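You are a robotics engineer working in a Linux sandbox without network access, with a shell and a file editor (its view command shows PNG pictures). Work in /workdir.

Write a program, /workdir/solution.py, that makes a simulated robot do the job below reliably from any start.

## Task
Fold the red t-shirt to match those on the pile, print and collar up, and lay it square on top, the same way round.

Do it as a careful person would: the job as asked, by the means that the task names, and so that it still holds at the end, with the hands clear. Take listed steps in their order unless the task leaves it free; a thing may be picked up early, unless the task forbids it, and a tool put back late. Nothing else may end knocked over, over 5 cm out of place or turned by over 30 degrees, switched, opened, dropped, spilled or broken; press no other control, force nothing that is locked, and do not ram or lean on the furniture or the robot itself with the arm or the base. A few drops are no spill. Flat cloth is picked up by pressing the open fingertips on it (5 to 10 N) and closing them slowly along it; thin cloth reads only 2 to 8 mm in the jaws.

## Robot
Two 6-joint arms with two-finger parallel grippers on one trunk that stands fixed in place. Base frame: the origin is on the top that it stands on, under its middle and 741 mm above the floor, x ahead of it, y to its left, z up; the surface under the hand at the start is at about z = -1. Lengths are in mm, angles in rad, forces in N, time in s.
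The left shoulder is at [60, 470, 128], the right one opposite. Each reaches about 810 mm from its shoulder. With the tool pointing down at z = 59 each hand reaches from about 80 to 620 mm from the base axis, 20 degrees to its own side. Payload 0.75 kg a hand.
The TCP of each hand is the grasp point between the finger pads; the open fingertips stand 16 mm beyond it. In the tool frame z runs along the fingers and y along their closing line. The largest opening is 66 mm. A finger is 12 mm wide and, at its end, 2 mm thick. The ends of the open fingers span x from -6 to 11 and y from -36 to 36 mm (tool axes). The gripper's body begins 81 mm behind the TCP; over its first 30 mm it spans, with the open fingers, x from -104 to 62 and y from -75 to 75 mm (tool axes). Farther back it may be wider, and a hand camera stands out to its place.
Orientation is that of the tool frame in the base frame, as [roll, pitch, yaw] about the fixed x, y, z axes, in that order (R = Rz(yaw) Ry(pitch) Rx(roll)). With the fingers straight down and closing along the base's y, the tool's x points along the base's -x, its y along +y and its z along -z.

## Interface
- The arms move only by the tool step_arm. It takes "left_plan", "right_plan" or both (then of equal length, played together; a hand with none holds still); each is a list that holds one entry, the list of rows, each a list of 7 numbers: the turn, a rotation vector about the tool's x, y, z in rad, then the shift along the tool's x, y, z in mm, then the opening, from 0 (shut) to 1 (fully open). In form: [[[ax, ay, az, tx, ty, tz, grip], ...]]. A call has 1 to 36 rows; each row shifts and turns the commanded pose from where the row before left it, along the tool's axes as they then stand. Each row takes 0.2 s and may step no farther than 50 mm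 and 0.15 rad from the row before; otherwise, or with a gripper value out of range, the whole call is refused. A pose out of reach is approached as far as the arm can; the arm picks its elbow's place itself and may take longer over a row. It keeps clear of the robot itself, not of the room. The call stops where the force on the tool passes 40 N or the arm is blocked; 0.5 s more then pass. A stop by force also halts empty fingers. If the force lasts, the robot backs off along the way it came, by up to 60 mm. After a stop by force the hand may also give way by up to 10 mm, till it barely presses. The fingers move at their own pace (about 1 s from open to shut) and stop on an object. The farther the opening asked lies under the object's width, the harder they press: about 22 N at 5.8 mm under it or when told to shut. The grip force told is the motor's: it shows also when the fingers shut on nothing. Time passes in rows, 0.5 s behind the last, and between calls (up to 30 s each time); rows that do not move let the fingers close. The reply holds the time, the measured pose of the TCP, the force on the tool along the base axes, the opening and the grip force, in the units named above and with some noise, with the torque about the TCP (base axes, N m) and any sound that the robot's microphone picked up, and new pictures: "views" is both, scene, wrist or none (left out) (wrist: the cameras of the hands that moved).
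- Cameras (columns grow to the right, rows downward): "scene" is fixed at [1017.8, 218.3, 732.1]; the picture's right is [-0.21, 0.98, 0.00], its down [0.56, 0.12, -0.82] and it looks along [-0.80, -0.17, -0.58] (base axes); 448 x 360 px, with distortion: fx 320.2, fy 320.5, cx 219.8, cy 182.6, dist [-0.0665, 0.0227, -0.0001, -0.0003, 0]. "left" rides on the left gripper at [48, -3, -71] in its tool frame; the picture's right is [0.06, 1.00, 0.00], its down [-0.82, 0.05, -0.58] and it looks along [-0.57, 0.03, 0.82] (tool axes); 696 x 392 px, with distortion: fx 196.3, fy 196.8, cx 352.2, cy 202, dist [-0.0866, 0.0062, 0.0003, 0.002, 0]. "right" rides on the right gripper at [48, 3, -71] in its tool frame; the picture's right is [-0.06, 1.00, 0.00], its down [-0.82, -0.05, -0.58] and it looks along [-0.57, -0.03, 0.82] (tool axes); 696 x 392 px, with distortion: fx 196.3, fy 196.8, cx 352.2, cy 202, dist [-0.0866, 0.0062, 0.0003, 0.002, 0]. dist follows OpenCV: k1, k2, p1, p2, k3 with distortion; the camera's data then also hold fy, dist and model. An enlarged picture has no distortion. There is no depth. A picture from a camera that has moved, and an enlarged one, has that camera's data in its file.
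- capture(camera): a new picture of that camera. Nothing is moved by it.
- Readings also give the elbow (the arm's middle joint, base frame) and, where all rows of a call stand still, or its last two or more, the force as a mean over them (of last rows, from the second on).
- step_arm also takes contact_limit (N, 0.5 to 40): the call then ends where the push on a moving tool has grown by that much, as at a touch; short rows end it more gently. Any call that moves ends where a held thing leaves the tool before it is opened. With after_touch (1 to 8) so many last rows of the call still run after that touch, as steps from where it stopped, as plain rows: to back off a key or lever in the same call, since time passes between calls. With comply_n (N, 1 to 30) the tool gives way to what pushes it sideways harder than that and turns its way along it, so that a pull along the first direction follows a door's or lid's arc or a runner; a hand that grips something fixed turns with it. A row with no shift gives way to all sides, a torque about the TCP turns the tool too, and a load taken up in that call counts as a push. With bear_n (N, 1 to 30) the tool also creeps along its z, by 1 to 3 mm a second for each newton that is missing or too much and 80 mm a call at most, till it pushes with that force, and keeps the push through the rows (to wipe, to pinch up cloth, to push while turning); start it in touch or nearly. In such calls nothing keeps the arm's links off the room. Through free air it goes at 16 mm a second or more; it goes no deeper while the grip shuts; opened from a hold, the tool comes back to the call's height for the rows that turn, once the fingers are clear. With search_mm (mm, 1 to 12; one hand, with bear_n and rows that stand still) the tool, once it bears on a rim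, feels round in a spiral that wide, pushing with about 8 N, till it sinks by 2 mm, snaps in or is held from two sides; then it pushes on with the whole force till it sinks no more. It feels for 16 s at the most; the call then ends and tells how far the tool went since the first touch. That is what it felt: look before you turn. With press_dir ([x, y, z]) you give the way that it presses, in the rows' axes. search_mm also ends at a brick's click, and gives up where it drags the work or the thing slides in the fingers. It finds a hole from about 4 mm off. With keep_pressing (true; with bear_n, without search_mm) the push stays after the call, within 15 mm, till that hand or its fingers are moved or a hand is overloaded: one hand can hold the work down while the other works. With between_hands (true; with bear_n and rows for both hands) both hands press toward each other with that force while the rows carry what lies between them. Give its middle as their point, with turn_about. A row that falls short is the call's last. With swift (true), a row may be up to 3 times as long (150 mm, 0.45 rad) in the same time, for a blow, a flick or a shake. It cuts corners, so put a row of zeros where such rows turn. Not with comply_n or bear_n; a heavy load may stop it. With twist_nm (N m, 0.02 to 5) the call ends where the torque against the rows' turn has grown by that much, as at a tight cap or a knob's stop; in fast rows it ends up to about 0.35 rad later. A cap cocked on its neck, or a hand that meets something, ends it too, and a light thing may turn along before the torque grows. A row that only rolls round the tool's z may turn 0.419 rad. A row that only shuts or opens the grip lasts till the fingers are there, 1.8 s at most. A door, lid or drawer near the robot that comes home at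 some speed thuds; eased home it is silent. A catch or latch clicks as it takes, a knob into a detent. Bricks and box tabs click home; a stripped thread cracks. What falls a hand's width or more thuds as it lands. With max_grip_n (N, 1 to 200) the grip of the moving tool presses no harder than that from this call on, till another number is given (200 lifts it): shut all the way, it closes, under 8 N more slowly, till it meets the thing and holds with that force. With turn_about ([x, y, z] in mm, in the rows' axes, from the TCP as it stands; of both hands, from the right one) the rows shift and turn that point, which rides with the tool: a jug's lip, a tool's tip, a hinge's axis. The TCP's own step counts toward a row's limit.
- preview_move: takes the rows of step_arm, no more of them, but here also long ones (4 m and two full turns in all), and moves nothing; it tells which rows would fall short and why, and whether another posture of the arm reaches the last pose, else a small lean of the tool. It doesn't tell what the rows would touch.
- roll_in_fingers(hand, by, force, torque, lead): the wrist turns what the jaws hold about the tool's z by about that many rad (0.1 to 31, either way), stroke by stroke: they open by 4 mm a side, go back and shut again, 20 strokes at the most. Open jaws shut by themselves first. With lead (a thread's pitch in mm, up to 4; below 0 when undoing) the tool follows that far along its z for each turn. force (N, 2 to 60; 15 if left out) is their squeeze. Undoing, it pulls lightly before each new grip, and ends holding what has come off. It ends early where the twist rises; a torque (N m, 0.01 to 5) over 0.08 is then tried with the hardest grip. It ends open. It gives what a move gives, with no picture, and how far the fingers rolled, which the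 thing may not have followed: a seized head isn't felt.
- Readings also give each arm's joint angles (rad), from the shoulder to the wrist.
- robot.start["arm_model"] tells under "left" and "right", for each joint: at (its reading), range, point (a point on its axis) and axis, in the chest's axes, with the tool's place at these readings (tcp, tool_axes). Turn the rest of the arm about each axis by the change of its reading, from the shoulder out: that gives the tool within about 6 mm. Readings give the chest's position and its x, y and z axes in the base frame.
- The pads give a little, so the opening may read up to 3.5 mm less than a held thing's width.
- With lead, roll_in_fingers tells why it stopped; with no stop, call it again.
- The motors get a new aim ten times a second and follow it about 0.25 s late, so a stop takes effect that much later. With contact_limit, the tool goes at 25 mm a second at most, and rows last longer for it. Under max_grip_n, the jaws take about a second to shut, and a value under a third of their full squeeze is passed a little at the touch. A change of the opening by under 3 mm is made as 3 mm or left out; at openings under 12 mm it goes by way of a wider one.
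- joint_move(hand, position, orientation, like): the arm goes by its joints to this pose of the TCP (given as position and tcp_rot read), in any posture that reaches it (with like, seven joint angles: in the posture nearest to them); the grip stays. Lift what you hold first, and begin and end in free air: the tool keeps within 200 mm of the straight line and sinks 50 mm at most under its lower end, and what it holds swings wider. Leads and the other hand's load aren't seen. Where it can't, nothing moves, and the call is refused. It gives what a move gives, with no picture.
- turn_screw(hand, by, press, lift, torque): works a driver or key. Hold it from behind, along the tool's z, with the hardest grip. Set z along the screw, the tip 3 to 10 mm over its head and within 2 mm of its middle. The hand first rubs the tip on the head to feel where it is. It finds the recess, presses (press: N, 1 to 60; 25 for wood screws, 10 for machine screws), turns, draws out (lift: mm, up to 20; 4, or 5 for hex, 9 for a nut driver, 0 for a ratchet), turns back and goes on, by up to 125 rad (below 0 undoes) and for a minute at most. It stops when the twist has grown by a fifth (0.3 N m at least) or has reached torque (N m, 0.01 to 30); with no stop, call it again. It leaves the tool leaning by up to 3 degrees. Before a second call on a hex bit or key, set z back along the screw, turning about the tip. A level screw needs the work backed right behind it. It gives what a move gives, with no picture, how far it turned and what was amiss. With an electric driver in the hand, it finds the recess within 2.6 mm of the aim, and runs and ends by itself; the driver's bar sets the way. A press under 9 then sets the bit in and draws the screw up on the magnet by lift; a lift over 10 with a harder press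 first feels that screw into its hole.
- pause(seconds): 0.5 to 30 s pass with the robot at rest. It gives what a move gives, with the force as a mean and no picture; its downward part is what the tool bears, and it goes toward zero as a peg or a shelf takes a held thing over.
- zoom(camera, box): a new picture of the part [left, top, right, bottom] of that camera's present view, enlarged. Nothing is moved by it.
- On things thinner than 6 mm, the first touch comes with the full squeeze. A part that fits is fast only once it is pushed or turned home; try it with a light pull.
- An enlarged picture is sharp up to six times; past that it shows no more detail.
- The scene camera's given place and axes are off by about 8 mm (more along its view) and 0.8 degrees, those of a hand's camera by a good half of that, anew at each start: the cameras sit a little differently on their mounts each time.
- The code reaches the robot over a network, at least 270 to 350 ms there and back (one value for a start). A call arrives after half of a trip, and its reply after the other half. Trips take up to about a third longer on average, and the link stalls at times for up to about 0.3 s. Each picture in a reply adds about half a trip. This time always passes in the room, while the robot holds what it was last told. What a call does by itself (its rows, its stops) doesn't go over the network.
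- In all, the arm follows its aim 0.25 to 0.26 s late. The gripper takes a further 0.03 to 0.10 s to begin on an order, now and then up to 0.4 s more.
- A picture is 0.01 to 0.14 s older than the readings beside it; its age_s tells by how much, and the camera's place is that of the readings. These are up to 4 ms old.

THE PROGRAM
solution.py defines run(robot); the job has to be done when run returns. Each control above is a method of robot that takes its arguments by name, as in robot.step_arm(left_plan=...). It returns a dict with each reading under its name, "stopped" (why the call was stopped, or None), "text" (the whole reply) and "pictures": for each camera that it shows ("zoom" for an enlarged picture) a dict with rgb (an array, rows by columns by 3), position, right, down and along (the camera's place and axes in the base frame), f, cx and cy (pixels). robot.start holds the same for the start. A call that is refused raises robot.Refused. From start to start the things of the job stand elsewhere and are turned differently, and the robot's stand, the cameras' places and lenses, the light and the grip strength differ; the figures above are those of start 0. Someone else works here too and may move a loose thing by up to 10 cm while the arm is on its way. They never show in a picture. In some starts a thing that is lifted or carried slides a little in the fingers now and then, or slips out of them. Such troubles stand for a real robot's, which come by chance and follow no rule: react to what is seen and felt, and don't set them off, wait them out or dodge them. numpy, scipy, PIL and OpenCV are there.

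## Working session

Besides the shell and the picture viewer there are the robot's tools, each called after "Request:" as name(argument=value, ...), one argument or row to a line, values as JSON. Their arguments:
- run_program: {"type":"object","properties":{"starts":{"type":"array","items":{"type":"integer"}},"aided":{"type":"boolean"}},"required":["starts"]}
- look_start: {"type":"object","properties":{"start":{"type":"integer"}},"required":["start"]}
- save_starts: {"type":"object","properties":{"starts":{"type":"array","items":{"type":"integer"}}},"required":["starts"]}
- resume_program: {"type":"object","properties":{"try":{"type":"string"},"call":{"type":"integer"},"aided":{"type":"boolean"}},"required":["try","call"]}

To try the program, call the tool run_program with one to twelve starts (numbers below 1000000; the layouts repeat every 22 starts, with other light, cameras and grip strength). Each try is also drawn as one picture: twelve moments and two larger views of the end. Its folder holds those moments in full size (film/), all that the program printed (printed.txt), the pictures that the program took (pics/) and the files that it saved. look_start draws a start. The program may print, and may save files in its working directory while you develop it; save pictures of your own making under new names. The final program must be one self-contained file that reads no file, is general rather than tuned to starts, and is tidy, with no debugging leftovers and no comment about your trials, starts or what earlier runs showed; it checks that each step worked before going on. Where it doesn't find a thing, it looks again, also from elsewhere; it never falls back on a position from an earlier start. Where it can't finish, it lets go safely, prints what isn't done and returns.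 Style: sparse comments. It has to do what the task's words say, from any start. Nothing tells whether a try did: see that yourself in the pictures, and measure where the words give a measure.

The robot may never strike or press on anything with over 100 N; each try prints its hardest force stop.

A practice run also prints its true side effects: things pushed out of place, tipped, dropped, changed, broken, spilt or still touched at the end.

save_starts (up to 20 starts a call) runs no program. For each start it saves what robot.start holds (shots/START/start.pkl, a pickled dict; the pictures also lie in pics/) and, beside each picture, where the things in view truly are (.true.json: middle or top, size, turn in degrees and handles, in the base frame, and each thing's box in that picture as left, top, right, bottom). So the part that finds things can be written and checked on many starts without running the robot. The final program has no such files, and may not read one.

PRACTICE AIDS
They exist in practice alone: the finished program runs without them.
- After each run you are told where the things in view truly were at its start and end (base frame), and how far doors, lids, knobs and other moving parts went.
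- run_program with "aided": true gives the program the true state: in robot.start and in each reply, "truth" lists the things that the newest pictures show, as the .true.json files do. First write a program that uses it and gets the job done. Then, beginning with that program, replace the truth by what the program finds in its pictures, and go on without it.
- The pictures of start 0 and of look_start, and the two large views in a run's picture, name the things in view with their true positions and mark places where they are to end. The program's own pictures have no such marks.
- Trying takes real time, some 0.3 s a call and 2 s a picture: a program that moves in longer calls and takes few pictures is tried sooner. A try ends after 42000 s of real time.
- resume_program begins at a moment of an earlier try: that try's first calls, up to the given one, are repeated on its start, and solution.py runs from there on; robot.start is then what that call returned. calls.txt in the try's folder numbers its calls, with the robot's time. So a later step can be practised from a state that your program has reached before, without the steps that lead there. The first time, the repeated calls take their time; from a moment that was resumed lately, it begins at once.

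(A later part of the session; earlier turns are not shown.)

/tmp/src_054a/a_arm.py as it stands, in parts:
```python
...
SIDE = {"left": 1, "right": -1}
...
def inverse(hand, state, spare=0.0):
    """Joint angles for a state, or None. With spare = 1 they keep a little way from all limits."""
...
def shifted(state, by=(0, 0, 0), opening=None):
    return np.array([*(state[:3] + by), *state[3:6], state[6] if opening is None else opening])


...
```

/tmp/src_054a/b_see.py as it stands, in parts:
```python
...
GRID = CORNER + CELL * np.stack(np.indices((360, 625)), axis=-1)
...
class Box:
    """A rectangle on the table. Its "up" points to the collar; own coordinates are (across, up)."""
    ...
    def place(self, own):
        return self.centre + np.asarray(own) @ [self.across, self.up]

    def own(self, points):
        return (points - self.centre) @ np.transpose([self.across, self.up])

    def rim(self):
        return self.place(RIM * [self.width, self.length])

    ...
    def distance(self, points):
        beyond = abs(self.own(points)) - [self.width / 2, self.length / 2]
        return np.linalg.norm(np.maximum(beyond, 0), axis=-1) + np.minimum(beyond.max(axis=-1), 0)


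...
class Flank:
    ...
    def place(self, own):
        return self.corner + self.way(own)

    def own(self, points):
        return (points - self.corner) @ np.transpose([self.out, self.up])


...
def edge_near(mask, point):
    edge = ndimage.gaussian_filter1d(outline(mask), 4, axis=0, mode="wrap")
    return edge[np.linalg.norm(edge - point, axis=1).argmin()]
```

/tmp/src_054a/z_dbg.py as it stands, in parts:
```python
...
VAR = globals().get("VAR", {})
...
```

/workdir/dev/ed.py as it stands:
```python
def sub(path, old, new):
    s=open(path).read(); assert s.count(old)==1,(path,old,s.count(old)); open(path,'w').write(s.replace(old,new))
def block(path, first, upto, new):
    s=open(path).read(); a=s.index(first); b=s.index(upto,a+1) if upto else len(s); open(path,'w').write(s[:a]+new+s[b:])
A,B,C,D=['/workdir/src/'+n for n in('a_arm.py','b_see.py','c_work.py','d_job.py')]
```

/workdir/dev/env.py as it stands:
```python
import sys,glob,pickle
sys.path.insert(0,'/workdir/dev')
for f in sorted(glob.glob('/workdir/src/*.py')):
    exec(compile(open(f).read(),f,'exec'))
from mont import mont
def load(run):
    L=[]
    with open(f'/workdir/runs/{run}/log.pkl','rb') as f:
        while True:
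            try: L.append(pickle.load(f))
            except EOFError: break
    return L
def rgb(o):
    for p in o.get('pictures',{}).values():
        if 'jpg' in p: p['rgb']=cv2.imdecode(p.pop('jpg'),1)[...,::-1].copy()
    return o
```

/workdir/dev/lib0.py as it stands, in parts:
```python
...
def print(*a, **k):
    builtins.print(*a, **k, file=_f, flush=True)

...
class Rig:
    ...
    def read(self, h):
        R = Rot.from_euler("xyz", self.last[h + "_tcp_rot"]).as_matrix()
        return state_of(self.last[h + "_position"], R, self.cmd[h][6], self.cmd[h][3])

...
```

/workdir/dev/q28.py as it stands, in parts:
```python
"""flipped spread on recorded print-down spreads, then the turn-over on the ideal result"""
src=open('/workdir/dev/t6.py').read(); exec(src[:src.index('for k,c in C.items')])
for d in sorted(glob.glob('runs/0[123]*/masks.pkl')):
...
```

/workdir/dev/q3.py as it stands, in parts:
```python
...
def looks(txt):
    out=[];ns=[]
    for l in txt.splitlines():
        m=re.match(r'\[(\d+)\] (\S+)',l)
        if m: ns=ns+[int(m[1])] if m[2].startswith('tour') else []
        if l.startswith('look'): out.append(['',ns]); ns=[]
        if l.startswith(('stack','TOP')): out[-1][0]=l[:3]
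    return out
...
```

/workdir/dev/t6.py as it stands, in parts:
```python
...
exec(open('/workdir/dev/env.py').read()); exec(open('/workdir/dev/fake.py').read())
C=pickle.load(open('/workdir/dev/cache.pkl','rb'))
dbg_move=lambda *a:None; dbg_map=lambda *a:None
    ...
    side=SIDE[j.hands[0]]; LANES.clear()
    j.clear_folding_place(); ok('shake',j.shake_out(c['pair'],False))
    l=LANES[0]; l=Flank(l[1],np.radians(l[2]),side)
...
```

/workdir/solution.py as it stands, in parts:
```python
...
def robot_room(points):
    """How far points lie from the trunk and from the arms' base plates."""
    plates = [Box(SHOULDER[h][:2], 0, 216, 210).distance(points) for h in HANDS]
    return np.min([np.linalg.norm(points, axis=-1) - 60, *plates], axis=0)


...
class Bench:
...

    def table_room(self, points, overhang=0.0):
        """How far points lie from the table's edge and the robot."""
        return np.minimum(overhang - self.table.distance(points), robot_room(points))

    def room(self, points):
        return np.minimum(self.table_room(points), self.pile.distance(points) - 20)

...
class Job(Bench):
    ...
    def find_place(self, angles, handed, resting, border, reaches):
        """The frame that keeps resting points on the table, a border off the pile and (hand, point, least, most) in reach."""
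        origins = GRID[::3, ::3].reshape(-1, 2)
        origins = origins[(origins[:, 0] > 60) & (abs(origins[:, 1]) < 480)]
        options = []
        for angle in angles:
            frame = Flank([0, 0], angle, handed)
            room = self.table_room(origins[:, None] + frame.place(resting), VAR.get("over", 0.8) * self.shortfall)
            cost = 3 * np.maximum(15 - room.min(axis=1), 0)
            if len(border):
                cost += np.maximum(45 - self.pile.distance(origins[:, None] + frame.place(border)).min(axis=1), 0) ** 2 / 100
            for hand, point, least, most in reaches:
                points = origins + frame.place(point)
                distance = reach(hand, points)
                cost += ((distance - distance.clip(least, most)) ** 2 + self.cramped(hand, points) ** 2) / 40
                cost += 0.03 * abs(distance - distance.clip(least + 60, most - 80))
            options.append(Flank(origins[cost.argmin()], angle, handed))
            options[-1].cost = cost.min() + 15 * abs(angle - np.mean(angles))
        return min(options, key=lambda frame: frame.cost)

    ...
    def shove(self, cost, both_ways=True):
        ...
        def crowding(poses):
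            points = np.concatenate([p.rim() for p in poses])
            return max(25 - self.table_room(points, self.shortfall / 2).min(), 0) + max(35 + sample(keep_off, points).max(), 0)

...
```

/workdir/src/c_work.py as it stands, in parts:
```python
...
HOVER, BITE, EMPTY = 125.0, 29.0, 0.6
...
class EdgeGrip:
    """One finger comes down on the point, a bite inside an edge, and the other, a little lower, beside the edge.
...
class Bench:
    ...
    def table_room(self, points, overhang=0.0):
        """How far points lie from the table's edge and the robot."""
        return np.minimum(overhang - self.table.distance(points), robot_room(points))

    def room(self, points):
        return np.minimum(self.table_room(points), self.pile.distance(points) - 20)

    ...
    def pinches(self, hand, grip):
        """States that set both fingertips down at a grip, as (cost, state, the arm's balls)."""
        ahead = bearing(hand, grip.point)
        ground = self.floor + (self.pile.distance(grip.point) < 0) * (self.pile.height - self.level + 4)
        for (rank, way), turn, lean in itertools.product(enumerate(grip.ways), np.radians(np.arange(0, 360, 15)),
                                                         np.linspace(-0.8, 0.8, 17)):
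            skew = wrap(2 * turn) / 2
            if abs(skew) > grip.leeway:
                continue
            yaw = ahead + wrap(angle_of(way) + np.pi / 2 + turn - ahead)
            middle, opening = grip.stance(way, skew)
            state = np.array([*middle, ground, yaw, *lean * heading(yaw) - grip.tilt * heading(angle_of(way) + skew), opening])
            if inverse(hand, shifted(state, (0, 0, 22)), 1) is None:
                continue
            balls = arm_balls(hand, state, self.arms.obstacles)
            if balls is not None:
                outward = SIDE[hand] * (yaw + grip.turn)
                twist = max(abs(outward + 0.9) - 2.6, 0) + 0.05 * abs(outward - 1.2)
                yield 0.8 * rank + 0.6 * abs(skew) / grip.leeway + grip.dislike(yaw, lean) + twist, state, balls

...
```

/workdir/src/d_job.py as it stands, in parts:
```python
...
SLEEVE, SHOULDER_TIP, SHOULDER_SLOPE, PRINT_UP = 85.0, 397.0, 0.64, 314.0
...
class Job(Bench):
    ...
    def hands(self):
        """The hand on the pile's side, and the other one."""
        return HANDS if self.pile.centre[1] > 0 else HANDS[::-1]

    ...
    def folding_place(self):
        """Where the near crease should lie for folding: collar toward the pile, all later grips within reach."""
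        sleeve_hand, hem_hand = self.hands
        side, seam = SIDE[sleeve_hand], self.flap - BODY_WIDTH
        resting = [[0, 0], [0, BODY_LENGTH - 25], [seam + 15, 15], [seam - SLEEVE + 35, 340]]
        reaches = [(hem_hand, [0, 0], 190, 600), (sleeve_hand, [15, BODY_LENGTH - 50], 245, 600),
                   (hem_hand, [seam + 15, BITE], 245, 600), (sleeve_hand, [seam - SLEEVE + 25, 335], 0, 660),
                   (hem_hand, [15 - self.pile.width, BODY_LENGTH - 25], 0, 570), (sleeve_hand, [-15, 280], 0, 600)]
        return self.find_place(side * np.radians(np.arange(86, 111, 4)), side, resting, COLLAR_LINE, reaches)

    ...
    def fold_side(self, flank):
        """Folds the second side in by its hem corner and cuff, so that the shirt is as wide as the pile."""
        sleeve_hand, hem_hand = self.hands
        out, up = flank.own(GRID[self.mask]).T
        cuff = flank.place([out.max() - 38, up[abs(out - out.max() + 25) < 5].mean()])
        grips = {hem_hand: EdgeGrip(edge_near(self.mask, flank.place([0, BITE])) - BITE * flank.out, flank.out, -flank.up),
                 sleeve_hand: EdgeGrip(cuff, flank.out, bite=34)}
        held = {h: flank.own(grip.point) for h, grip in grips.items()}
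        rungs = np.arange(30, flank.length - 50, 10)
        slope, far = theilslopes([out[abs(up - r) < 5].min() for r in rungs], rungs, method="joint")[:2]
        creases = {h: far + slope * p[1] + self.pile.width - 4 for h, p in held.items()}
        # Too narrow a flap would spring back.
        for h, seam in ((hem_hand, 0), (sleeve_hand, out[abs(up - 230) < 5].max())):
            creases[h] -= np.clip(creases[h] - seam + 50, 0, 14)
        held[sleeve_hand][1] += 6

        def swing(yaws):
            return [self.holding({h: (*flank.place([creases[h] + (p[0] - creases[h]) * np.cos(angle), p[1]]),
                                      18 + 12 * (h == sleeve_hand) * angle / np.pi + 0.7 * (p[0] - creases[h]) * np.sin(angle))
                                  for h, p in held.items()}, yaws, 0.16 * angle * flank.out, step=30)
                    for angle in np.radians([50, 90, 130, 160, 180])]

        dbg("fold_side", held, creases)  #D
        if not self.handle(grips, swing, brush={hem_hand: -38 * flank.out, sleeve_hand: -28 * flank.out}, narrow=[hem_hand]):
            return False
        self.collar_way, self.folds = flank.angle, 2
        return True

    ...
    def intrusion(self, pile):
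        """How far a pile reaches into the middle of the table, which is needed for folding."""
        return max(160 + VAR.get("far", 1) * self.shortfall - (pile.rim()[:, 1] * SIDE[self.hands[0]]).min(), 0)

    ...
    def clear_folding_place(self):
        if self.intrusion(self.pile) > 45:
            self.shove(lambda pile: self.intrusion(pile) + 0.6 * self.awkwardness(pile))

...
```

```bash
cd /workdir && grep -n "^VAR" src/*.py; python3 - <<'E'
exec(open('dev/ed.py').read())
sub(D,'[seam - SLEEVE + 35, 340]]','[seam - SLEEVE + 35 + self.shortfall, 340]]')
sub('dev/t6.py',"C=pickle.load(","import os; VAR=eval(os.environ.get('VAR','{}'))\nC=pickle.load(")
E
f(){ echo "== $1"; VAR="$1" python3 dev/t6.py 2298 -v 2>&1 | grep -v "^   " | grep -E "^(shove|####|no plan|fold_side|OUT)" | cut -c1-250; }
(f "dict(over=0.2,far=1)"; f "dict(over=0.4,far=1)") > /tmp/o1 & (f "dict(over=0.2,far=2)"; f "dict(over=0.0,far=1.5)") > /tmp/o2; wait; cat /tmp/o1 /tmp/o2
```

```text
src/z_dbg.py:5:VAR = globals().get("VAR", {})
== dict(over=0.2,far=1)
shove {'left': array([ 36.41097997, 215.17915524,   7.45066696,  -2.94325843,   0.34313865,   0.06896277,   1.        ])} 135 77 [296. 241.] -180.0
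no plan (24052, [('left', [175.0, -49.0], 133), ('right', [275.0, -218.0], 224)]) 
no plan (2520, [('right', [399.0, 72.0], 28), ('left', [152.0, 64.0], 90)]) 
no plan (2520, [('right', [399.0, 72.0], 28), ('left', [152.0, 64.0], 90)]) 
no plan (2520, [('right', [399.0, 72.0], 28), ('left', [152.0, 64.0], 90)]) 
no plan (1976, [('right', [399.0, 95.0], 19), ('left', [167.0, 93.0], 104)]) 
no plan (1976, [('right', [399.0, 95.0], 19), ('left', [167.0, 93.0], 104)]) 
no plan (12740, [('right', [443.0, -342.0], 130), ('left', [401.0, 31.0], 98)]) 
no plan (12740, [('right', [443.0, -342.0], 130), ('left', [401.0, 31.0], 98)]) 
no plan (12740, [('right', [443.0, -342.0], 130), ('left', [401.0, 31.0], 98)]) 
fold_side {'right': array([-30.38005282,  29.42698839]), 'left': array([ 50.23115231, 333.27631049])} {'right': np.float64(-69.39032534100681), 'left': np.float64(-68.0484910155393)}
no plan (15625, [('right', [356.0, -348.0], 125), ('left', [328.0, 46.0], 125)]) 
no plan (15625, [('right', [356.0, -348.0], 125), ('left', [328.0, 46.0], 125)]) 
no plan (2265, [('left', [359.0, -146.0], 25), ('right', [174.0, -159.0], 190)]) 
no plan (4106, [('left', [174.0, -159.0], 35), ('right', [359.0, -146.0], 224)]) 
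no plan (4508, [('left', [233.0, 305.0], 192), ('right', [233.0, 177.0], 30)]) 
shove {'left': array([421.32989105, 253.00500146,   7.45066696,  -0.        ,  -0.5       ,   0.        ,   1.        ])} 136 1 [162. 228.] -169.0
##### 2298 [162. 228.] ([105, -68], 0, 71) ([98, -45], 0, 330, 108) ([180, -390], 94, 108, 55) 275 601 push SHAKE-FAILS spread TURNUP-FAILS TURNDOWN-FAILS AGAIN-FAILS side UNSTRIP-FAILS half UNPACK-FAILS stack OFF-FAILS push [296. 241.] -180 0 1 114.
== dict(over=0.4,far=1)
shove {'left': array([ 36.41097997, 215.17915524,   7.45066696,  -2.94325843,   0.34313865,   0.06896277,   1.        ])} 135 77 [296. 241.] -180.0
no plan (2052, [('right', [406.0, 87.0], 19), ('left', [174.0, 85.0], 108)]) 
no plan (2052, [('right', [406.0, 87.0], 19), ('left', [174.0, 85.0], 108)]) 
fold_side {'right': array([-30.38005282,  29.42698839]), 'left': array([ 50.23115231, 333.27631049])} {'right': np.float64(-69.39032534100681), 'left': np.float64(-68.0484910155393)}
no plan (2006, [('left', [365.0, -146.0], 23), ('right', [182.0, -157.0], 190)]) 
shove {'left': array([421.32989105, 253.00500146,   7.45066696,  -0.        ,  -0.5       ,   0.        ,   1.        ])} 136 1 [162. 228.] -169.0
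##### 2298 [162. 228.] ([105, -68], -5, 51) ([105, -52], 0, 330, 84) ([188, -398], 94, 87, 55) 285 600 push shake spread turnUP TURNDOWN-FAILS again side unstrip half unpack stack off push [296. 241.] -180 0 1 274.3 33
== dict(over=0.2,far=2)
shove {'left': array([ 36.41097997, 215.17915524,   7.45066696,  -2.94325843,   0.34313865,   0.06896277,   1.        ])} 190 132 [296. 241.] -180.0
no plan (24052, [('left', [175.0, -49.0], 133), ('right', [275.0, -218.0], 224)]) 
no plan (2520, [('right', [399.0, 72.0], 28), ('left', [152.0, 64.0], 90)]) 
no plan (2520, [('right', [399.0, 72.0], 28), ('left', [152.0, 64.0], 90)]) 
no plan (2520, [('right', [399.0, 72.0], 28), ('left', [152.0, 64.0], 90)]) 
no plan (1976, [('right', [399.0, 95.0], 19), ('left', [167.0, 93.0], 104)]) 
no plan (1976, [('right', [399.0, 95.0], 19), ('left', [167.0, 93.0], 104)]) 
no plan (12740, [('right', [443.0, -342.0], 130), ('left', [401.0, 31.0], 98)]) 
no plan (12740, [('right', [443.0, -342.0], 130), ('left', [401.0, 31.0], 98)]) 
no plan (12740, [('right', [443.0, -342.0], 130), ('left', [401.0, 31.0], 98)]) 
fold_side {'right': array([-30.38005282,  29.42698839]), 'left': array([ 50.23115231, 333.27631049])} {'right': np.float64(-69.39032534100681), 'left': np.float64(-68.0484910155393)}
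no plan (15625, [('right', [356.0, -348.0], 125), ('left', [328.0, 46.0], 125)]) 
no plan (15625, [('right', [356.0, -348.0], 125), ('left', [328.0, 46.0], 125)]) 
no plan (2265, [('left', [359.0, -146.0], 25), ('right', [174.0, -159.0], 190)]) 
no plan (4106, [('left', [174.0, -159.0], 35), ('right', [359.0, -146.0], 224)]) 
no plan (4508, [('left', [233.0, 305.0], 192), ('right', [233.0, 177.0], 30)]) 
shove {'left': array([421.32989105, 253.00500146,   7.45066696,  -0.        ,  -0.5       ,   0.        ,   1.        ])} 136 1 [162. 228.] -169.0
##### 2298 [162. 228.] ([105, -68], 0, 71) ([98, -45], 0, 330, 108) ([180, -390], 94, 108, 55) 275 601 push SHAKE-FAILS spread TURNUP-FAILS TURNDOWN-FAILS AGAIN-FAILS side UNSTRIP-FAILS half UNPACK-FAILS stack OFF-FAILS push [296. 241.] -180 0 1 114.
== dict(over=0.0,far=1.5)
shove {'left': array([ 36.41097997, 215.17915524,   7.45066696,  -2.94325843,   0.34313865,   0.06896277,   1.        ])} 162 105 [296. 241.] -180.0
no plan (24052, [('left', [175.0, -49.0], 133), ('right', [275.0, -218.0], 224)]) 
no plan (52727, [('left', [127.0, 75.0], 194), ('right', [127.0, -212.0], 273)]) 
no plan (53935, [('left', [127.0, 77.0], 197), ('right', [127.0, -210.0], 275)]) 
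no plan (1817, [('right', [384.0, 95.0], 23), ('left', [137.0, 86.0], 79)]) 
no plan (1817, [('right', [384.0, 95.0], 23), ('left', [137.0, 86.0], 79)]) 
no plan (1817, [('right', [384.0, 95.0], 23), ('left', [137.0, 86.0], 79)]) 
no plan (1260, [('right', [384.0, 117.0], 14), ('left', [152.0, 115.0], 90)]) 
no plan (1260, [('right', [384.0, 117.0], 14), ('left', [152.0, 115.0], 90)]) 
no plan (13390, [('right', [436.0, -327.0], 130), ('left', [393.0, 46.0], 103)]) 
no plan (13390, [('right', [436.0, -327.0], 130), ('left', [393.0, 46.0], 103)]) 
no plan (13390, [('right', [436.0, -327.0], 130), ('left', [393.0, 46.0], 103)]) 
fold_side {'right': array([-30.38005282,  29.42698839]), 'left': array([ 50.23115231, 333.27631049])} {'right': np.float64(-69.39032534100681), 'left': np.float64(-68.0484910155393)}
no plan (4674, [('right', [348.0, -333.0], 123), ('left', [321.0, 61.0], 38)]) 
no plan (4674, [('right', [348.0, -333.0], 123), ('left', [321.0, 61.0], 38)]) 
no plan (2249, [('left', [352.0, -146.0], 25), ('right', [167.0, -159.0], 190)]) 
no plan (3927, [('left', [167.0, -159.0], 34), ('right', [352.0, -146.0], 224)]) 
no plan (4508, [('left', [233.0, 305.0], 192), ('right', [233.0, 177.0], 30)]) 
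shove {'left': array([421.32989105, 253.00500146,   7.45066696,  -0.        ,  -0.5       ,   0.        ,   1.        ])} 136 1 [162. 228.] -169.0
##### 2298 [162. 228.] ([98, -68], 0, 97) ([82, -22], 0, 330, 123) ([82, -22], 0, 330, 123) 260 600 push SHAKE-FAILS SPREAD-FAILS TURNUP-FAILS TURNDOWN-FAILS AGAIN-FAILS side UNSTRIP-FAILS half UNPACK-FAILS stack OFF-FAILS push [296. 241.] -180 0 1 1
```

```bash
cd /workdir && python3 - <<'E'
exec(open('dev/ed.py').read())
sub(D,'return max(160 + VAR.get("far", 1) * self.shortfall - (pile.rim()[:, 1] * SIDE[self.hands[0]]).min(), 0)','return (1 + self.shortfall / 40) * max(160 + VAR.get("far", 1) * self.shortfall - (pile.rim()[:, 1] * SIDE[self.hands[0]]).min(), 0)')
sub('dev/t6.py',"j.clear_folding_place(); ok('shake'","j.clear_folding_place(); j.clear_folding_place(); ok('shake'")
E
f(){ echo "== $1"; VAR="$1" python3 dev/t6.py 2298 -v 2>&1 | grep -E "^(shove|####|no plan|OUT|   \[)" | awk '/^   /{if(c++<1)print;next}{c=0;print}' | cut -c1-230; }
(f "dict(over=0.4,far=1.8)") > /tmp/o1 & (f "dict(over=0.2,far=1.8)") > /tmp/o2; wait; cat /tmp/o1 /tmp/o2
```

```text
== dict(over=0.4,far=1.8)
shove {'left': array([ 44.55831814, 174.64037313,   7.45066696,  -2.94325843,   0.34313865,   0.06896277,   1.        ])} 391 190 [327. 298.] -180.0
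shove {'left': array([360.25474919, 190.49643636,   7.45066696,  -1.57079633,   0.        ,   0.35      ,   1.        ])} 189 85 [305. 370.] -180.0
no plan (2071, [('right', [406.0, 87.0], 19), ('left', [160.0, 79.0], 109)]) 
   [ 0.  -0.3] stop 10 ['right hit'] {'left': [158.1, 23.4, 15.5, -0.3, 0.0, 0.0], 'right': [186.2, -378.5, 15.5, 0.0, 0.0, 0.0]} 
no plan (2071, [('right', [406.0, 87.0], 19), ('left', [160.0, 79.0], 109)]) 
   [ 0.  -0.3] stop 10 ['right hit'] {'left': [158.1, 23.4, 15.5, -0.3, 0.0, 0.0], 'right': [186.2, -378.5, 15.5, 0.0, 0.0, 0.0]} 
no plan (2071, [('right', [406.0, 87.0], 19), ('left', [160.0, 79.0], 109)]) 
   [ 0.  -0.3] stop 10 ['right hit'] {'left': [158.1, 23.4, 15.5, -0.3, 0.0, 0.0], 'right': [186.2, -378.5, 15.5, 0.0, 0.0, 0.0]} 
no plan (1534, [('right', [406.0, 110.0], 13), ('left', [174.0, 108.0], 118)]) 
   [ 0.1 -0.2] stop 10 ['right hit'] {'left': [160.5, -11.9, 15.5, -0.2, 0.0, 0.0], 'right': [186.2, -378.5, 15.5, 0.1, 0.0, 0.0]} 
no plan (1534, [('right', [406.0, 110.0], 13), ('left', [174.0, 108.0], 118)]) 
   [ 0.1 -0.2] stop 10 ['right hit'] {'left': [160.5, -11.9, 15.5, -0.2, 0.0, 0.0], 'right': [186.2, -378.5, 15.5, 0.1, 0.0, 0.0]} 
shove {'left': array([305.        , 477.50356364,   7.45066696,   1.57079633,   0.        ,  -0.35      ,   1.        ])} 143 0 [305. 235.] -180.0
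shove {'left': array([430.32989105, 247.00500146,   7.45066696,  -0.        ,  -0.5       ,   0.        ,   1.        ])} 145 11 [171. 222.] -169.0
##### 2298 [162. 228.] ([112, -15], 0, 7) ([105, -30], 0, 330, 23) ([188, -398], 94, 87, 55) 285 600 push push shake spread TURNUP-FAILS TURNDOWN-FAILS again side unstrip half unpack push stack off push [305. 235.] -180 0 11 269.9
== dict(over=0.2,far=1.8)
shove {'left': array([ 44.55831814, 174.64037313,   7.45066696,  -2.94325843,   0.34313865,   0.06896277,   1.        ])} 391 190 [327. 298.] -180.0
shove {'left': array([360.25474919, 190.49643636,   7.45066696,  -1.57079633,   0.        ,   0.35      ,   1.        ])} 189 85 [305. 370.] -180.0
no plan (1940, [('right', [391.0, 95.0], 20), ('left', [145.0, 86.0], 97)]) 
   [ 0.  -0.3] stop 10 ['right hit'] {'left': [150.6, 30.9, 15.5, -0.3, 0.0, 0.0], 'right': [178.7, -371.0, 15.5, 0.0, 0.0, 0.0]} 
no plan (1940, [('right', [391.0, 95.0], 20), ('left', [145.0, 86.0], 97)]) 
   [ 0.  -0.3] stop 10 ['right hit'] {'left': [150.6, 30.9, 15.5, -0.3, 0.0, 0.0], 'right': [178.7, -371.0, 15.5, 0.0, 0.0, 0.0]} 
no plan (1940, [('right', [391.0, 95.0], 20), ('left', [145.0, 86.0], 97)]) 
   [ 0.  -0.3] stop 10 ['right hit'] {'left': [150.6, 30.9, 15.5, -0.3, 0.0, 0.0], 'right': [178.7, -371.0, 15.5, 0.0, 0.0, 0.0]} 
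no plan (1456, [('right', [391.0, 117.0], 13), ('left', [159.0, 115.0], 112)]) 
   [ 0.1 -0.2] stop 10 ['right hit'] {'left': [153.0, -4.4, 15.5, -0.2, 0.0, 0.0], 'right': [178.7, -371.0, 15.5, 0.1, 0.0, 0.0]} 
no plan (1456, [('right', [391.0, 117.0], 13), ('left', [159.0, 115.0], 112)]) 
   [ 0.1 -0.2] stop 10 ['right hit'] {'left': [153.0, -4.4, 15.5, -0.2, 0.0, 0.0], 'right': [178.7, -371.0, 15.5, 0.1, 0.0, 0.0]} 
no plan (13000, [('right', [443.0, -342.0], 130), ('left', [401.0, 31.0], 100)]) 
   [ 0.  -0.3] stop 10 ['right hit'] {'left': [151.1, 23.3, 15.5, -0.3, 0.0, 0.0], 'right': [178.7, -371.0, 15.5, 0.0, 0.0, 0.0]} 
no plan (13000, [('right', [443.0, -342.0], 130), ('left', [401.0, 31.0], 100)]) 
   [ 0.  -0.3] stop 10 ['right hit'] {'left': [151.1, 23.3, 15.5, -0.3, 0.0, 0.0], 'right': [178.7, -371.0, 15.5, 0.0, 0.0, 0.0]} 
no plan (13000, [('right', [443.0, -342.0], 130), ('left', [401.0, 31.0], 100)]) 
   [ 0.  -0.3] stop 10 ['right hit'] {'left': [151.1, 23.3, 15.5, -0.3, 0.0, 0.0], 'right': [178.7, -371.0, 15.5, 0.0, 0.0, 0.0]} 
no plan (16875, [('right', [356.0, -348.0], 125), ('left', [328.0, 46.0], 135)]) 
   [ 0.1 -0.2] stop 10 ['right hit'] {'left': [150.3, 35.0, 15.5, -0.2, 0.0, 0.0], 'right': [178.7, -371.0, 15.5, 0.1, 0.0, 0.0]} 
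no plan (16875, [('right', [356.0, -348.0], 125), ('left', [328.0, 46.0], 135)]) 
   [ 0.1 -0.2] stop 10 ['right hit'] {'left': [150.3, 35.0, 15.5, -0.2, 0.0, 0.0], 'right': [178.7, -371.0, 15.5, 0.1, 0.0, 0.0]} 
shove {'left': array([305.        , 477.50356364,   7.45066696,   1.57079633,   0.        ,  -0.35      ,   1.        ])} 143 0 [305. 235.] -180.0
no plan (4681, [('left', [242.0, 299.0], 198), ('right', [242.0, 171.0], 30)]) 
   [-1.6  1.6] stop 10 ['left hit'] {'left': [395.0, 142.5, 11.5, -1.6, 0.0, 0.0], 'right': [395.0, -292.5, 11.5, 1.6, 0.0, 0.0]} 
shove {'left': array([430.32989105, 247.00500146,   7.45066696,  -0.        ,  -0.5       ,   0.        ,   1.        ])} 145 11 [171. 222.] -169.0
##### 2298 [162. 228.] ([105, -22], 0, 12) ([90, -22], 0, 330, 34) ([180, -390], 94, 108, 55) 275 601 push push shake spread TURNUP-FAILS TURNDOWN-FAILS AGAIN-FAILS side UNSTRIP-FAILS half unpack push stack OFF-FAILS push [305. 23
```

```bash
cd /workdir && python3 - <<'E'
exec(open('dev/ed.py').read())
sub(D,'BODY_LENGTH - 25], 0, 570)','BODY_LENGTH - 25], 0, 570 + VAR.get("long", 0) * self.shortfall)')
E
f(){ echo "== $1"; VAR="$1" python3 dev/t6.py 2298 -v 2>&1 | grep -E "^(####|no plan|OUT|   \[)" | awk '/^   /{if(c++<1)print;next}{c=0;print}' | uniq | awk '!s[$0]++' | cut -c1-250; }
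(f "dict(over=0.3,far=1.8,long=2)") > /tmp/o1 & (f "dict(over=0.3,far=1.8,long=1)") > /tmp/o2; wait; cat /tmp/o1 /tmp/o2
```

```text
== dict(over=0.3,far=1.8,long=2)
no plan (0, [('left', [153.0, 116.0], 96), ('right', [325.0, 127.0], 0)])
no plan (4681, [('left', [242.0, 299.0], 198), ('right', [242.0, 171.0], 30)]) 
   [-1.7  1.5] stop 10 ['left hit'] {'left': [405.4, 123.9, 11.5, -1.7, 0.0, 0.0], 'right': [367.4, -309.4, 11.5, 1.5, 0.0, 0.0]} 
##### 2298 [162. 228.] ([105, -15], 0, 8) ([98, -22], 0, 330, 27) ([165, -300], 94, 5, 55) 185 599 push push shake spread turnUP turnDOWN again side unstrip HALF-FAILS unpack push stack OFF-FAILS push [305. 235.] -180 0 11 270.5 21
== dict(over=0.3,far=1.8,long=1)
no plan (4681, [('left', [242.0, 299.0], 198), ('right', [242.0, 171.0], 30)]) 
   [-1.7  1.5] stop 10 ['left hit'] {'left': [405.4, 123.9, 11.5, -1.7, 0.0, 0.0], 'right': [367.4, -309.4, 11.5, 1.5, 0.0, 0.0]} 
##### 2298 [162. 228.] ([105, -15], 0, 8) ([98, -22], 0, 330, 27) ([180, -345], 94, 24, 55) 230 602 push push shake spread turnUP turnDOWN again side unstrip half unpack push stack OFF-FAILS push [305. 235.] -180 0 11 291.1 21
```

```bash
cd /workdir && python3 - <<'E'
exec(open('dev/ed.py').read())
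sub(D,'[seam - SLEEVE + 35 + self.shortfall, 340]]','[seam - SLEEVE + 35, 340]]')
sub(C,'''            if inverse(hand, shifted(state, (0, 0, 22)), 1) is None:
''','''            if self.table.distance(2 * middle - grip.point) > -2 or inverse(hand, shifted(state, (0, 0, 22)), 1) is None:
''')
sub(C,'''    def room(self, points):
''','''    def on_table(self, point):
        """The nearest point at which a finger still finds the table under the cloth."""
        return point - max(self.table.own(point)[1] - self.table.length / 2 + 12, 0) * self.table.up

    def room(self, points):
''')
sub(D,'''        grips = {hem_hand: EdgeGrip(edge_near(self.mask, flank.place([0, BITE])) - BITE * flank.out, flank.out, -flank.up),
                 sleeve_hand: EdgeGrip(cuff, flank.out, bite=34)}
''','''        corner = edge_near(self.mask, flank.place([0, BITE])) - BITE * flank.out
        grips = {hem_hand: EdgeGrip(self.on_table(corner), flank.out, -flank.up),
                 sleeve_hand: EdgeGrip(self.on_table(cuff), flank.out if self.table_room(cuff) > 30 else flank.up, bite=34)}
''')
E
f(){ echo "== $1"; VAR="$1" python3 dev/t6.py $2 -v 2>&1 | grep -E "^(####|no plan|OUT|   \[)" | awk '/^   /{if(c++<1)print;next}{c=0;print}' | uniq | awk '!s[$0]++' | cut -c1-250; }
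(f "dict(over=0.3,far=1.8,long=1)" 14) > /tmp/o1 & (f "dict(over=0.3,far=1.8,long=1)" 2298) > /tmp/o2; wait; cat /tmp/o1 /tmp/o2
cat > dev/q58.py <<'E'
exec(open('/workdir/dev/env.py').read())
for f in sorted(glob.glob('runs/0[45]*/looks.pkl')):
    L=pickle.load(open(f,'rb')); t=Box([0,0],0); vars(t).update(L[0]['table'])
    r=[round(t.distance(GRID[m['mask']]).max()) for m in L if m['mask'].any()]
    if max(r)>-12: print(f[14:18],int(f[14:18])%22,r)
E
python3 dev/q58.py
```

```text
== dict(over=0.3,far=1.8,long=1)
##### 14 [225. 198.] ([142, -75], -5, 10) ([128, -52], -10, 330, 7) ([232, -412], 102, 52, 55) 305 599 push shake spread turnUP turnDOWN again side unstrip half unpack push stack off push [291. 267.] 160 2 6 305.1 13
== dict(over=0.3,far=1.8,long=1)
no plan (0, [('right', [399.0, 95.0], 0), ('left', [152.0, 86.0], 103)])
no plan (0, [('right', [399.0, 117.0], 0), ('left', [167.0, 115.0], 113)])
no plan (0, [('left', [136.0, 114.0], 96), ('right', [307.0, 101.0], 1)])
no plan (4681, [('left', [242.0, 299.0], 198), ('right', [242.0, 171.0], 30)]) 
   [-1.7  1.5] stop 10 ['left hit'] {'left': [405.4, 123.9, 11.5, -1.7, 0.0, 0.0], 'right': [367.4, -309.4, 11.5, 1.5, 0.0, 0.0]} 
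##### 2298 [162. 228.] ([105, -15], 0, 8) ([98, -22], 0, 330, 27) ([90, -300], 86, 65, 55) 180 600 push push shake spread TURNUP-FAILS TURNDOWN-FAILS again side unstrip HALF-FAILS unpack push stack OFF-FAILS push [305. 235.] -180 0 11 217.8 20
2245 1 [-139, -137, 0, -8, -29, -134, -158]
2246 2 [-164, -10, -10, -48, -97, -148, -148, -47]
2248 4 [-95, -95, -95, -10, -19, -32, -125, -156]
2249 5 [-140, -142, 17, -10, -4, 15, -12, -143, -152]
2250 6 [-111, -111, -2, -10, -38, -143, -175]
2251 7 [-137, -137, -6, 1, 8, -84, -137]
2252 8 [-175, -13, -1, -18, -89, -144, -144]
2254 10 [-135, 4, -12, -78, -141, -160, -160]
2255 11 [-143, 16, -3, -83, -128, -160, -159]
2258 14 [-152, -151, -25, -19, 0, -99, -145, -145, -13, -26, -10, -27, -101, -150, -150]
2259 15 [-162, -4, -25, -85, -95, -119, -119, -172, -11, -20, -18, -10, -20, -193, 5, 0, -54, -78, -143, -170, -170]
2260 16 [-54, -4, -10, -43, -134, -180, -180]
2261 17 [-175, -15, -19, -51, -95, -141, -14, -3, -24, 3, 5, -4, -77, -158, -158]
2262 18 [-62, 8, -11, -49, -170, -185, -184]
2263 19 [-173, -173, -13, 9, -6, -130, -137, -137]
2264 20 [-177, 17, 0, -47, -164, -197, -192]
2265 21 [-99, 11, 8, -85, -156, -141, -141]
2268 2 [-164, -8, -7, -27, -81, -154, -153]
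2269 3 [-175, -14, -15, -117, -198, -150, -51, -173, -142, -34, -7, -26, -23, -95, -179, -152, -152]
2270 4 [-93, 18, 8, 16, -5, -34, -59, -143, -184, -184]
2271 5 [-142, -142, -3, -7, -6, -128, -154]
2272 6 [-113, -24, -3, -35, -99, -149]
2273 7 [-142, -142, 5, -22, -22, -11, 5, -89, -153]
2274 8 [-173, -4, -3, -5, 1, 12, 9, -10, -2, -47, 9, 2, 8, 3, 9, -83, -161, -160]
2276 10 [-135, 1, -25, -90, -141, -137, -5, -15, -51, -66, -137, -162, -162]
2277 11 [-145, 13, 8, -80, -133, -159, -159]
2280 14 [-154, -154, 0, -14, 10, 5, 2, -74, -142, -142]
2281 15 [-167, 2, -13, -71, -136, -173, -201, -210, -2, 8, 1, -12, -20, -82, -88, -144, -166, -166]
2282 16 [-57, -4, -8, -40, -149, -174, -174]
2284 18 [-70, 2, 14, -73, -157, -156, -156]
2285 19 [-170, -170, 0, 0, -12, -113, -137, -137]
2286 20 [-171, 6, -12, -54, -162, -185, -185]
2287 21 [-93, 1, -20, -60, -141, -175, -175]
2291 3 [-180, -24, -10, -120, -176, -152, -150]
2293 5 [-139, -140, -5, -7, -18, -110, -159]
2295 7 [-137, -137, -6, 9, -16, -78, -138]
2296 8 [-171, -3, 5, -21, 6, -5, -83, -134, -134]
2298 10 [-128, -128, -55, -63, 17, 5, -19, -34, -31, -34, -39, -41, -36, -41, 26, 22, 21, 4, -9, -11, 26, 33, 13]
2303 15 [-164, -8, -5, -93, -144, -143, -143]
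2305 17 [-175, -17, -2, -33, -82, -153, -153]
2308 20 [-168, 12, 5, -66, -169, -164, -164]
```

```bash
cd /workdir && python3 - <<'E'
exec(open('dev/ed.py').read())
sub(C,'self.table.distance(2 * middle - grip.point) > -2 or ','')
sub(D,'self.table_room(cuff) > 30','self.table_room(cuff) > 20')
E
f(){ echo "== $1"; VAR="$1" python3 dev/t6.py 2298 2>&1 | grep -E "^(####)" | cut -c23-250; }
(f "dict(over=0.5,far=1.8,long=0)"; f "dict(over=0.5,far=1.8,long=0.5)"; f "dict(over=0.7,far=1.8,long=0.7)" ) > /tmp/o1 & (f "dict(over=0.3,far=1.8,long=0)";  f "dict(over=0.3,far=1.8,long=0.5)"; f "dict(over=0.5,far=1.8,long=1)") > /tmp/o2; wait; cat /tmp/o1 /tmp/o2
```

```text
== dict(over=0.5,far=1.8,long=0)
 ([120, -15], 0, 7) ([105, -30], 0, 330, 23) ([210, -405], 102, 136, 55) 290 602 push push shake spread turnUP turnDOWN again side unstrip HALF-FAILS unpack push stack off push [299. 250.] -186 0 17 295.9 16
== dict(over=0.5,far=1.8,long=0.5)
 ([120, -15], 0, 7) ([105, -30], 0, 330, 23) ([98, -315], 86, 87, 55) 195 600 push push shake spread turnUP turnDOWN again side unstrip half unpack push stack off push [305. 235.] -180 0 11 313.0 16
== dict(over=0.7,far=1.8,long=0.7)
 ([128, -15], 0, 7) ([105, -22], -5, 330, 16) ([105, -315], 86, 61, 55) 195 601 push push shake spread turnUP turnDOWN again side unstrip half unpack push stack off push [305. 235.] -180 0 11 317.6 17
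== dict(over=0.3,far=1.8,long=0)
 ([105, -15], 0, 8) ([98, -22], 0, 330, 27) ([90, -330], 86, 166, 55) 210 600 push push shake spread TURNUP-FAILS TURNDOWN-FAILS AGAIN-FAILS side UNSTRIP-FAILS half unpack push stack OFF-FAILS push [305. 235.] -180 0 11 193.0 66
== dict(over=0.3,far=1.8,long=0.5)
 ([105, -15], 0, 8) ([98, -22], 0, 330, 27) ([90, -315], 86, 104, 55) 195 600 push push shake spread turnUP turnDOWN again side unstrip half unpack push stack OFF-FAILS push [305. 235.] -180 0 11 284.6 23
== dict(over=0.5,far=1.8,long=1)
 ([120, -15], 0, 7) ([105, -30], 0, 330, 23) ([98, -308], 86, 47, 55) 185 603 push push shake spread turnUP turnDOWN again side unstrip HALF-FAILS unpack push stack off push [305. 235.] -180 0 11 294.5 16
```

```bash
cd /workdir && python3 - <<'E'
exec(open('dev/ed.py').read())
sub(C,'''    def table_room(self, points, overhang=0.0):
        """How far points lie from the table's edge and the robot."""
        return np.minimum(overhang - self.table.distance(points), robot_room(points))
''','''    def table_room(self, points):
        """How far points lie from the robot and from the table's edge, which a short table lets the cloth pass a little."""
        return np.minimum(self.shortfall / 2 - self.table.distance(points), robot_room(points))
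''')
sub(C,'np.minimum(self.table_room(points), self.pile.distance(points) - 20)','np.min([-self.table.distance(points), robot_room(points), self.pile.distance(points) - 20], axis=0)')
sub(D,'''            room = self.table_room(origins[:, None] + frame.place(resting), VAR.get("over", 0.8) * self.shortfall)
            cost = 3 * np.maximum(15 - room.min(axis=1), 0)
''','''            cost = 3 * np.maximum(15 - self.table_room(origins[:, None] + frame.place(resting)).min(axis=1), 0)
''')
sub(D,'self.table_room(points, self.shortfall / 2)','self.table_room(points)')
sub(D,'VAR.get("long", 0) * self.shortfall), (sleeve_hand','self.shortfall / 2),\n                   (sleeve_hand')
sub(D,'''        return (1 + self.shortfall / 40) * max(160 + VAR.get("far", 1) * self.shortfall - (pile.rim()[:, 1] * SIDE[self.hands[0]]).min(), 0)
''','''        beside = (pile.rim()[:, 1] * SIDE[self.hands[0]]).min()
        return (1 + self.shortfall / 40) * max(160 + 1.8 * self.shortfall - beside, 0)
''')
sub(D,'self.table_room(cuff) > 20','self.table.distance(cuff) < -20')
sub(D,'''flank.out if self.table.distance(cuff) < -20 else flank.up, bite=34)}''','''flank.up if overhangs else flank.out, bite=34)}''')
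sub(D,'''        corner = edge_near(self.mask, flank.place([0, BITE])) - BITE * flank.out
''','''        corner, overhangs = edge_near(self.mask, flank.place([0, BITE])) - BITE * flank.out, self.table.distance(cuff) > -15
''')
E
python3 dev/t6.py 2298 | cut -c1-250; sed -n 1,25p src/z_dbg.py; cat dev/build.py; python3 dev/build.py; tail -12 solution.py
```

```text
##### 2298 [162. 228.] ([120, -15], 0, 7) ([105, -30], 0, 330, 23) ([98, -315], 86, 87, 55) 195 600 push push shake spread turnUP turnDOWN again side unstrip half unpack push stack off push [305. 235.] -180 0 11 313.0 16


# ======================= development only
import os, pickle, time, traceback, inspect
VAR = globals().get("VAR", {})
_log, _t0, _n, _vf = [], time.time(), [0], [None]
np.set_printoptions(suppress=True, linewidth=200)


def dbg(*a):
    if _vf[0] is None:
        print(*a)
    else:
        print(*a, file=_vf[0], flush=True)


def dbg_move(arms, hands, n):
    o = arms.reply
    known = ("t:", "left_", "right_", "chest", "left joints allow", "right joints allow")
    who = [f.function for f in inspect.stack(0)[2:6] if f.function not in ("move", "travel", "run")][:2]
    dbg(f"[{_n[0]}] {'<'.join(who)} t={o['t']} real={time.time() - _t0:.0f} rows={n}", 
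        *[l[:110] for l in o["text"].split("\n") if not l.startswith(known)],
        *[f"| {h[0]} {arms.state[h][:3].round().astype(int)} e{(arms.measured(h) - arms.state[h])[:3].round().astype(int)} F{np.round(o[h + '_force']).astype(int)} w{o[h + '_gripper_width']}" for h in hands])


import sys,re,glob
"""python3 dev/build.py [final | experiment file]"""
arg=sys.argv[1] if len(sys.argv)>1 else None
parts=[open(f).read().rstrip('\n')+'\n' for f in sorted(glob.glob('/workdir/src/[a-y]_*.py'))]
src='\n\n'.join(parts)
if arg=='final':
    src=''.join(l for l in src.splitlines(True) if not l.rstrip().endswith('#D'))
else:
    if arg: src+='\n\n'+open(arg).read()
    src+=open('/workdir/src/z_dbg.py').read()
compile(src,'solution.py','exec')
open('/workdir/solution.py','w').write(src)
print(len(src.splitlines()),'lines')
1905 lines

_run = globals().get("run")


def run(robot):
    _vf[0] = open("verbose.txt", "w")
    try:
        (globals().get("experiment") or _run)(_Spy(robot))
    except Exception:
        dbg(traceback.format_exc())
        print("CRASH", traceback.format_exc().splitlines()[-1][:200])
    print(f"real {time.time() - _t0:.0f} s")
```

Request:
run_program(
  starts=[2298,2226],
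)

```text
start 2298: the program ran to its end; ended at 951 s after 242 calls; force stops 0; side effects: none; picture: runs/054_start2298/film.png
truly, at the start (base frame, mm): red t-shirt middle [193.0, -137.0, 28.0], its own corners (two of the hem, then the upper outer ends) [[273.0, -146.0, -1.0], [200.0, -107.0, 2.0], [193.0, -50.0, -1.0], [261.0, -217.0, -1.0]], the middle of its top edge [92.0, -127.0, 7.0], 17% lying open; folded red t-shirt middle [163.0, 228.0, 29.0], turned 103.0 degrees; folded red t-shirt middle [153.0, 215.0, 8.0], turned 100.0 degrees
truly, at the end (base frame, mm): red t-shirt middle [169.0, 224.0, 54.0], its own corners (two of the hem, then the upper outer ends) [[107.0, 172.0, 47.0], [115.0, 273.0, 59.0], [121.0, 203.0, 49.0], [133.0, 110.0, 46.0]], the middle of its top edge [51.0, 205.0, 41.0], 29% lying open; folded red t-shirt middle [161.0, 221.0, 29.0], turned 99.0 degrees; folded red t-shirt middle [152.0, 220.0, 8.0], turned 96.0 degrees
Setback: the right hand does not hold the cloth.
shove shake spread turn side shove turn turn shake! draw_in shake shake shake shake spread turn side in_half shove stack shove shove 950.3
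The shirt lies folded on the pile.
real 4194 s

start 2226: the program ran to its end; ended at 898 s after 220 calls; force stops 1, the hardest at 42 N; side effects: none; picture: runs/054_start2226/film.png
truly, at the start (base frame, mm): red t-shirt middle [255.0, -193.0, 28.0], its own corners (two of the hem, then the upper outer ends) [[328.0, -227.0, 0.0], [271.0, -167.0, 3.0], [282.0, -111.0, -1.0], [293.0, -291.0, -1.0]], the middle of its top edge [162.0, -151.0, 7.0], 18% lying open; folded red t-shirt middle [213.0, 202.0, 29.0], turned 86.0 degrees; folded red t-shirt middle [203.0, 205.0, 8.0], turned 83.0 degrees
truly, at the end (base frame, mm): red t-shirt middle [224.0, -49.0, 10.0], its own corners (two of the hem, then the upper outer ends) [[382.0, -237.0, 23.0], [308.0, -61.0, 15.0], [100.0, 72.0, 33.0], [76.0, -204.0, 3.0]], the middle of its top edge [210.0, -27.0, -1.0], 46% lying open; folded red t-shirt middle [247.0, 190.0, 29.0], turned 69.0 degrees; folded red t-shirt middle [238.0, 196.0, 8.0], turned 67.0 degrees
Setback: the pile is not where it was pushed.
Setback: the pile is not where it was pushed.
Setback: the pile is not where it was pushed.
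shove shake spread turn shake spread shake shake spread turn turn turn side shake shake shake shove! shove! shove! 897.0
Not done: the shirt does not lie folded on the pile.
real 3866 s
```

```bash
cd /workdir; grep -n "def dbg_enough" -A5 src/z_dbg.py; cat dev/alll.py; grep -E "^(look|tidy|turn_over|shove|SETBACK|slide|TOP|REGRIP|spread_out)" runs/054_start2298/verbose.txt | cut -c1-100 | sed 's/pile \[.*//' | tr '\n' ';' | cut -c1-3500; python3 dev/alll.py 54 6 260 2298
```

```text
120:def dbg_enough(job):
121-    return time.time() - _t0 > VAR.get("limit", 3600) and job.folds < VAR.get("least", 2) or time.time() - _t0 > VAR.get("limit", 3600) + 1200
122-
123-
124-def dbg_end(job):
125-    job.arms.run([{"left": job.arms.state["left"], "right": job.arms.state["right"]}], views="both")
"""python3 dev/alll.py run cols width starts.. : all looks"""
import sys,glob,cv2; sys.path.insert(0,'/workdir/dev')
from mont import mont
ims=[];labs=[]
for s in sys.argv[4:]:
    s,*rng=s.split(':'); fs=sorted(glob.glob(f'/workdir/runs/{int(sys.argv[1]):03d}_start{s}/m*_look.jpg'))
    for f in fs[slice(*map(int,rng))] if rng else fs:
        ims.append(cv2.imread(f)[130:640,200:1050][:, :660] if int(s)%22 not in (9,13) else cv2.imread(f)[130:640,390:1050]); labs.append(s+' '+f[-12:-9])
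mont(ims,'/workdir/pics/a.png',int(sys.argv[2]),int(sys.argv[3]),labs)
look 11 area 29518.75 ;shove {'left': array([ 47.21502629, 176.6790605 ,   7.79882245,  -2.96009254,   0.34425091,   0.0631;look 23 area 30175.0 ;look 34 area 104987.5 ;spread_out [ 97.5 -30. ] -5.0 330 44 282;look 44 area 123606.25 ;turn_over -59 [  97.5 -315. ] 86.0 87 55 438 435;look 54 area 135618.75 ;tidy 1 [0.68 0.4  0.17 0.   0.  ];look 63 area 88625.0 ;shove {'left': array([371.07580579, 163.10887489,   7.79882245,  -1.6242028 ,   0.01868338,   0.3495;look 72 area 88343.75 ;tidy 2 [-0.19  0.18 -0.06  0.28  0.  ];turn_over -33 [  97.5 -315. ] 86.0 85 -20 468 416;look 82 area 106300.0 ;turn_over -58 [  97.5 -315. ] 86.0 88 55 431 434;look 92 area 128687.5 ;tidy 1 [ 0.   -0.81 -1.06  1.66  0.  ];SETBACK the right hand does not hold the cloth;look 105 area 45531.25 ;look 114 area 57381.25 ;look 125 area 80618.75 ;look 136 area 129275.0 ;look 147 area 114800.0 ;look 158 area 119243.75 ;spread_out [ 97.5 -15. ] -5.0 330 24 283;look 168 area 113150.0 ;turn_over -58 [  97.5 -315. ] 86.0 88 55 439 434;look 178 area 125525.0 ;tidy 1 [-0.01 -0.32 -0.63  0.77  0.  ];look 187 area 88456.25 ;tidy 2 [ 0.15 -0.42 -0.17  0.39  0.  ];look 198 area 48418.75 ;tidy 3 [-0.18  0.29 -0.79  0.44  0.81];shove {'left': array([366.53653954, 490.94319549,   7.79882245,   1.54757669,  -0.00812614,  -0.3499;look 207 area 48256.25 ;look 222 area 0.0 ;slide -1.0;TOP [ 6. -5.] 206 228 -3.0 66.0 [ 6. 47.] [-2.  7. 11.  9.];shove {'left': array([407.52277152, 145.65698972,   7.79882245,   0.04659353,  -0.49945736,  -0.0232;look 231 area 0.0 ;shove {'left': array([188.20355922,  74.14212002,   7.79882245,  -1.38457646,  -0.09257273,   0.4913;look 240 area 0.0 ;
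```

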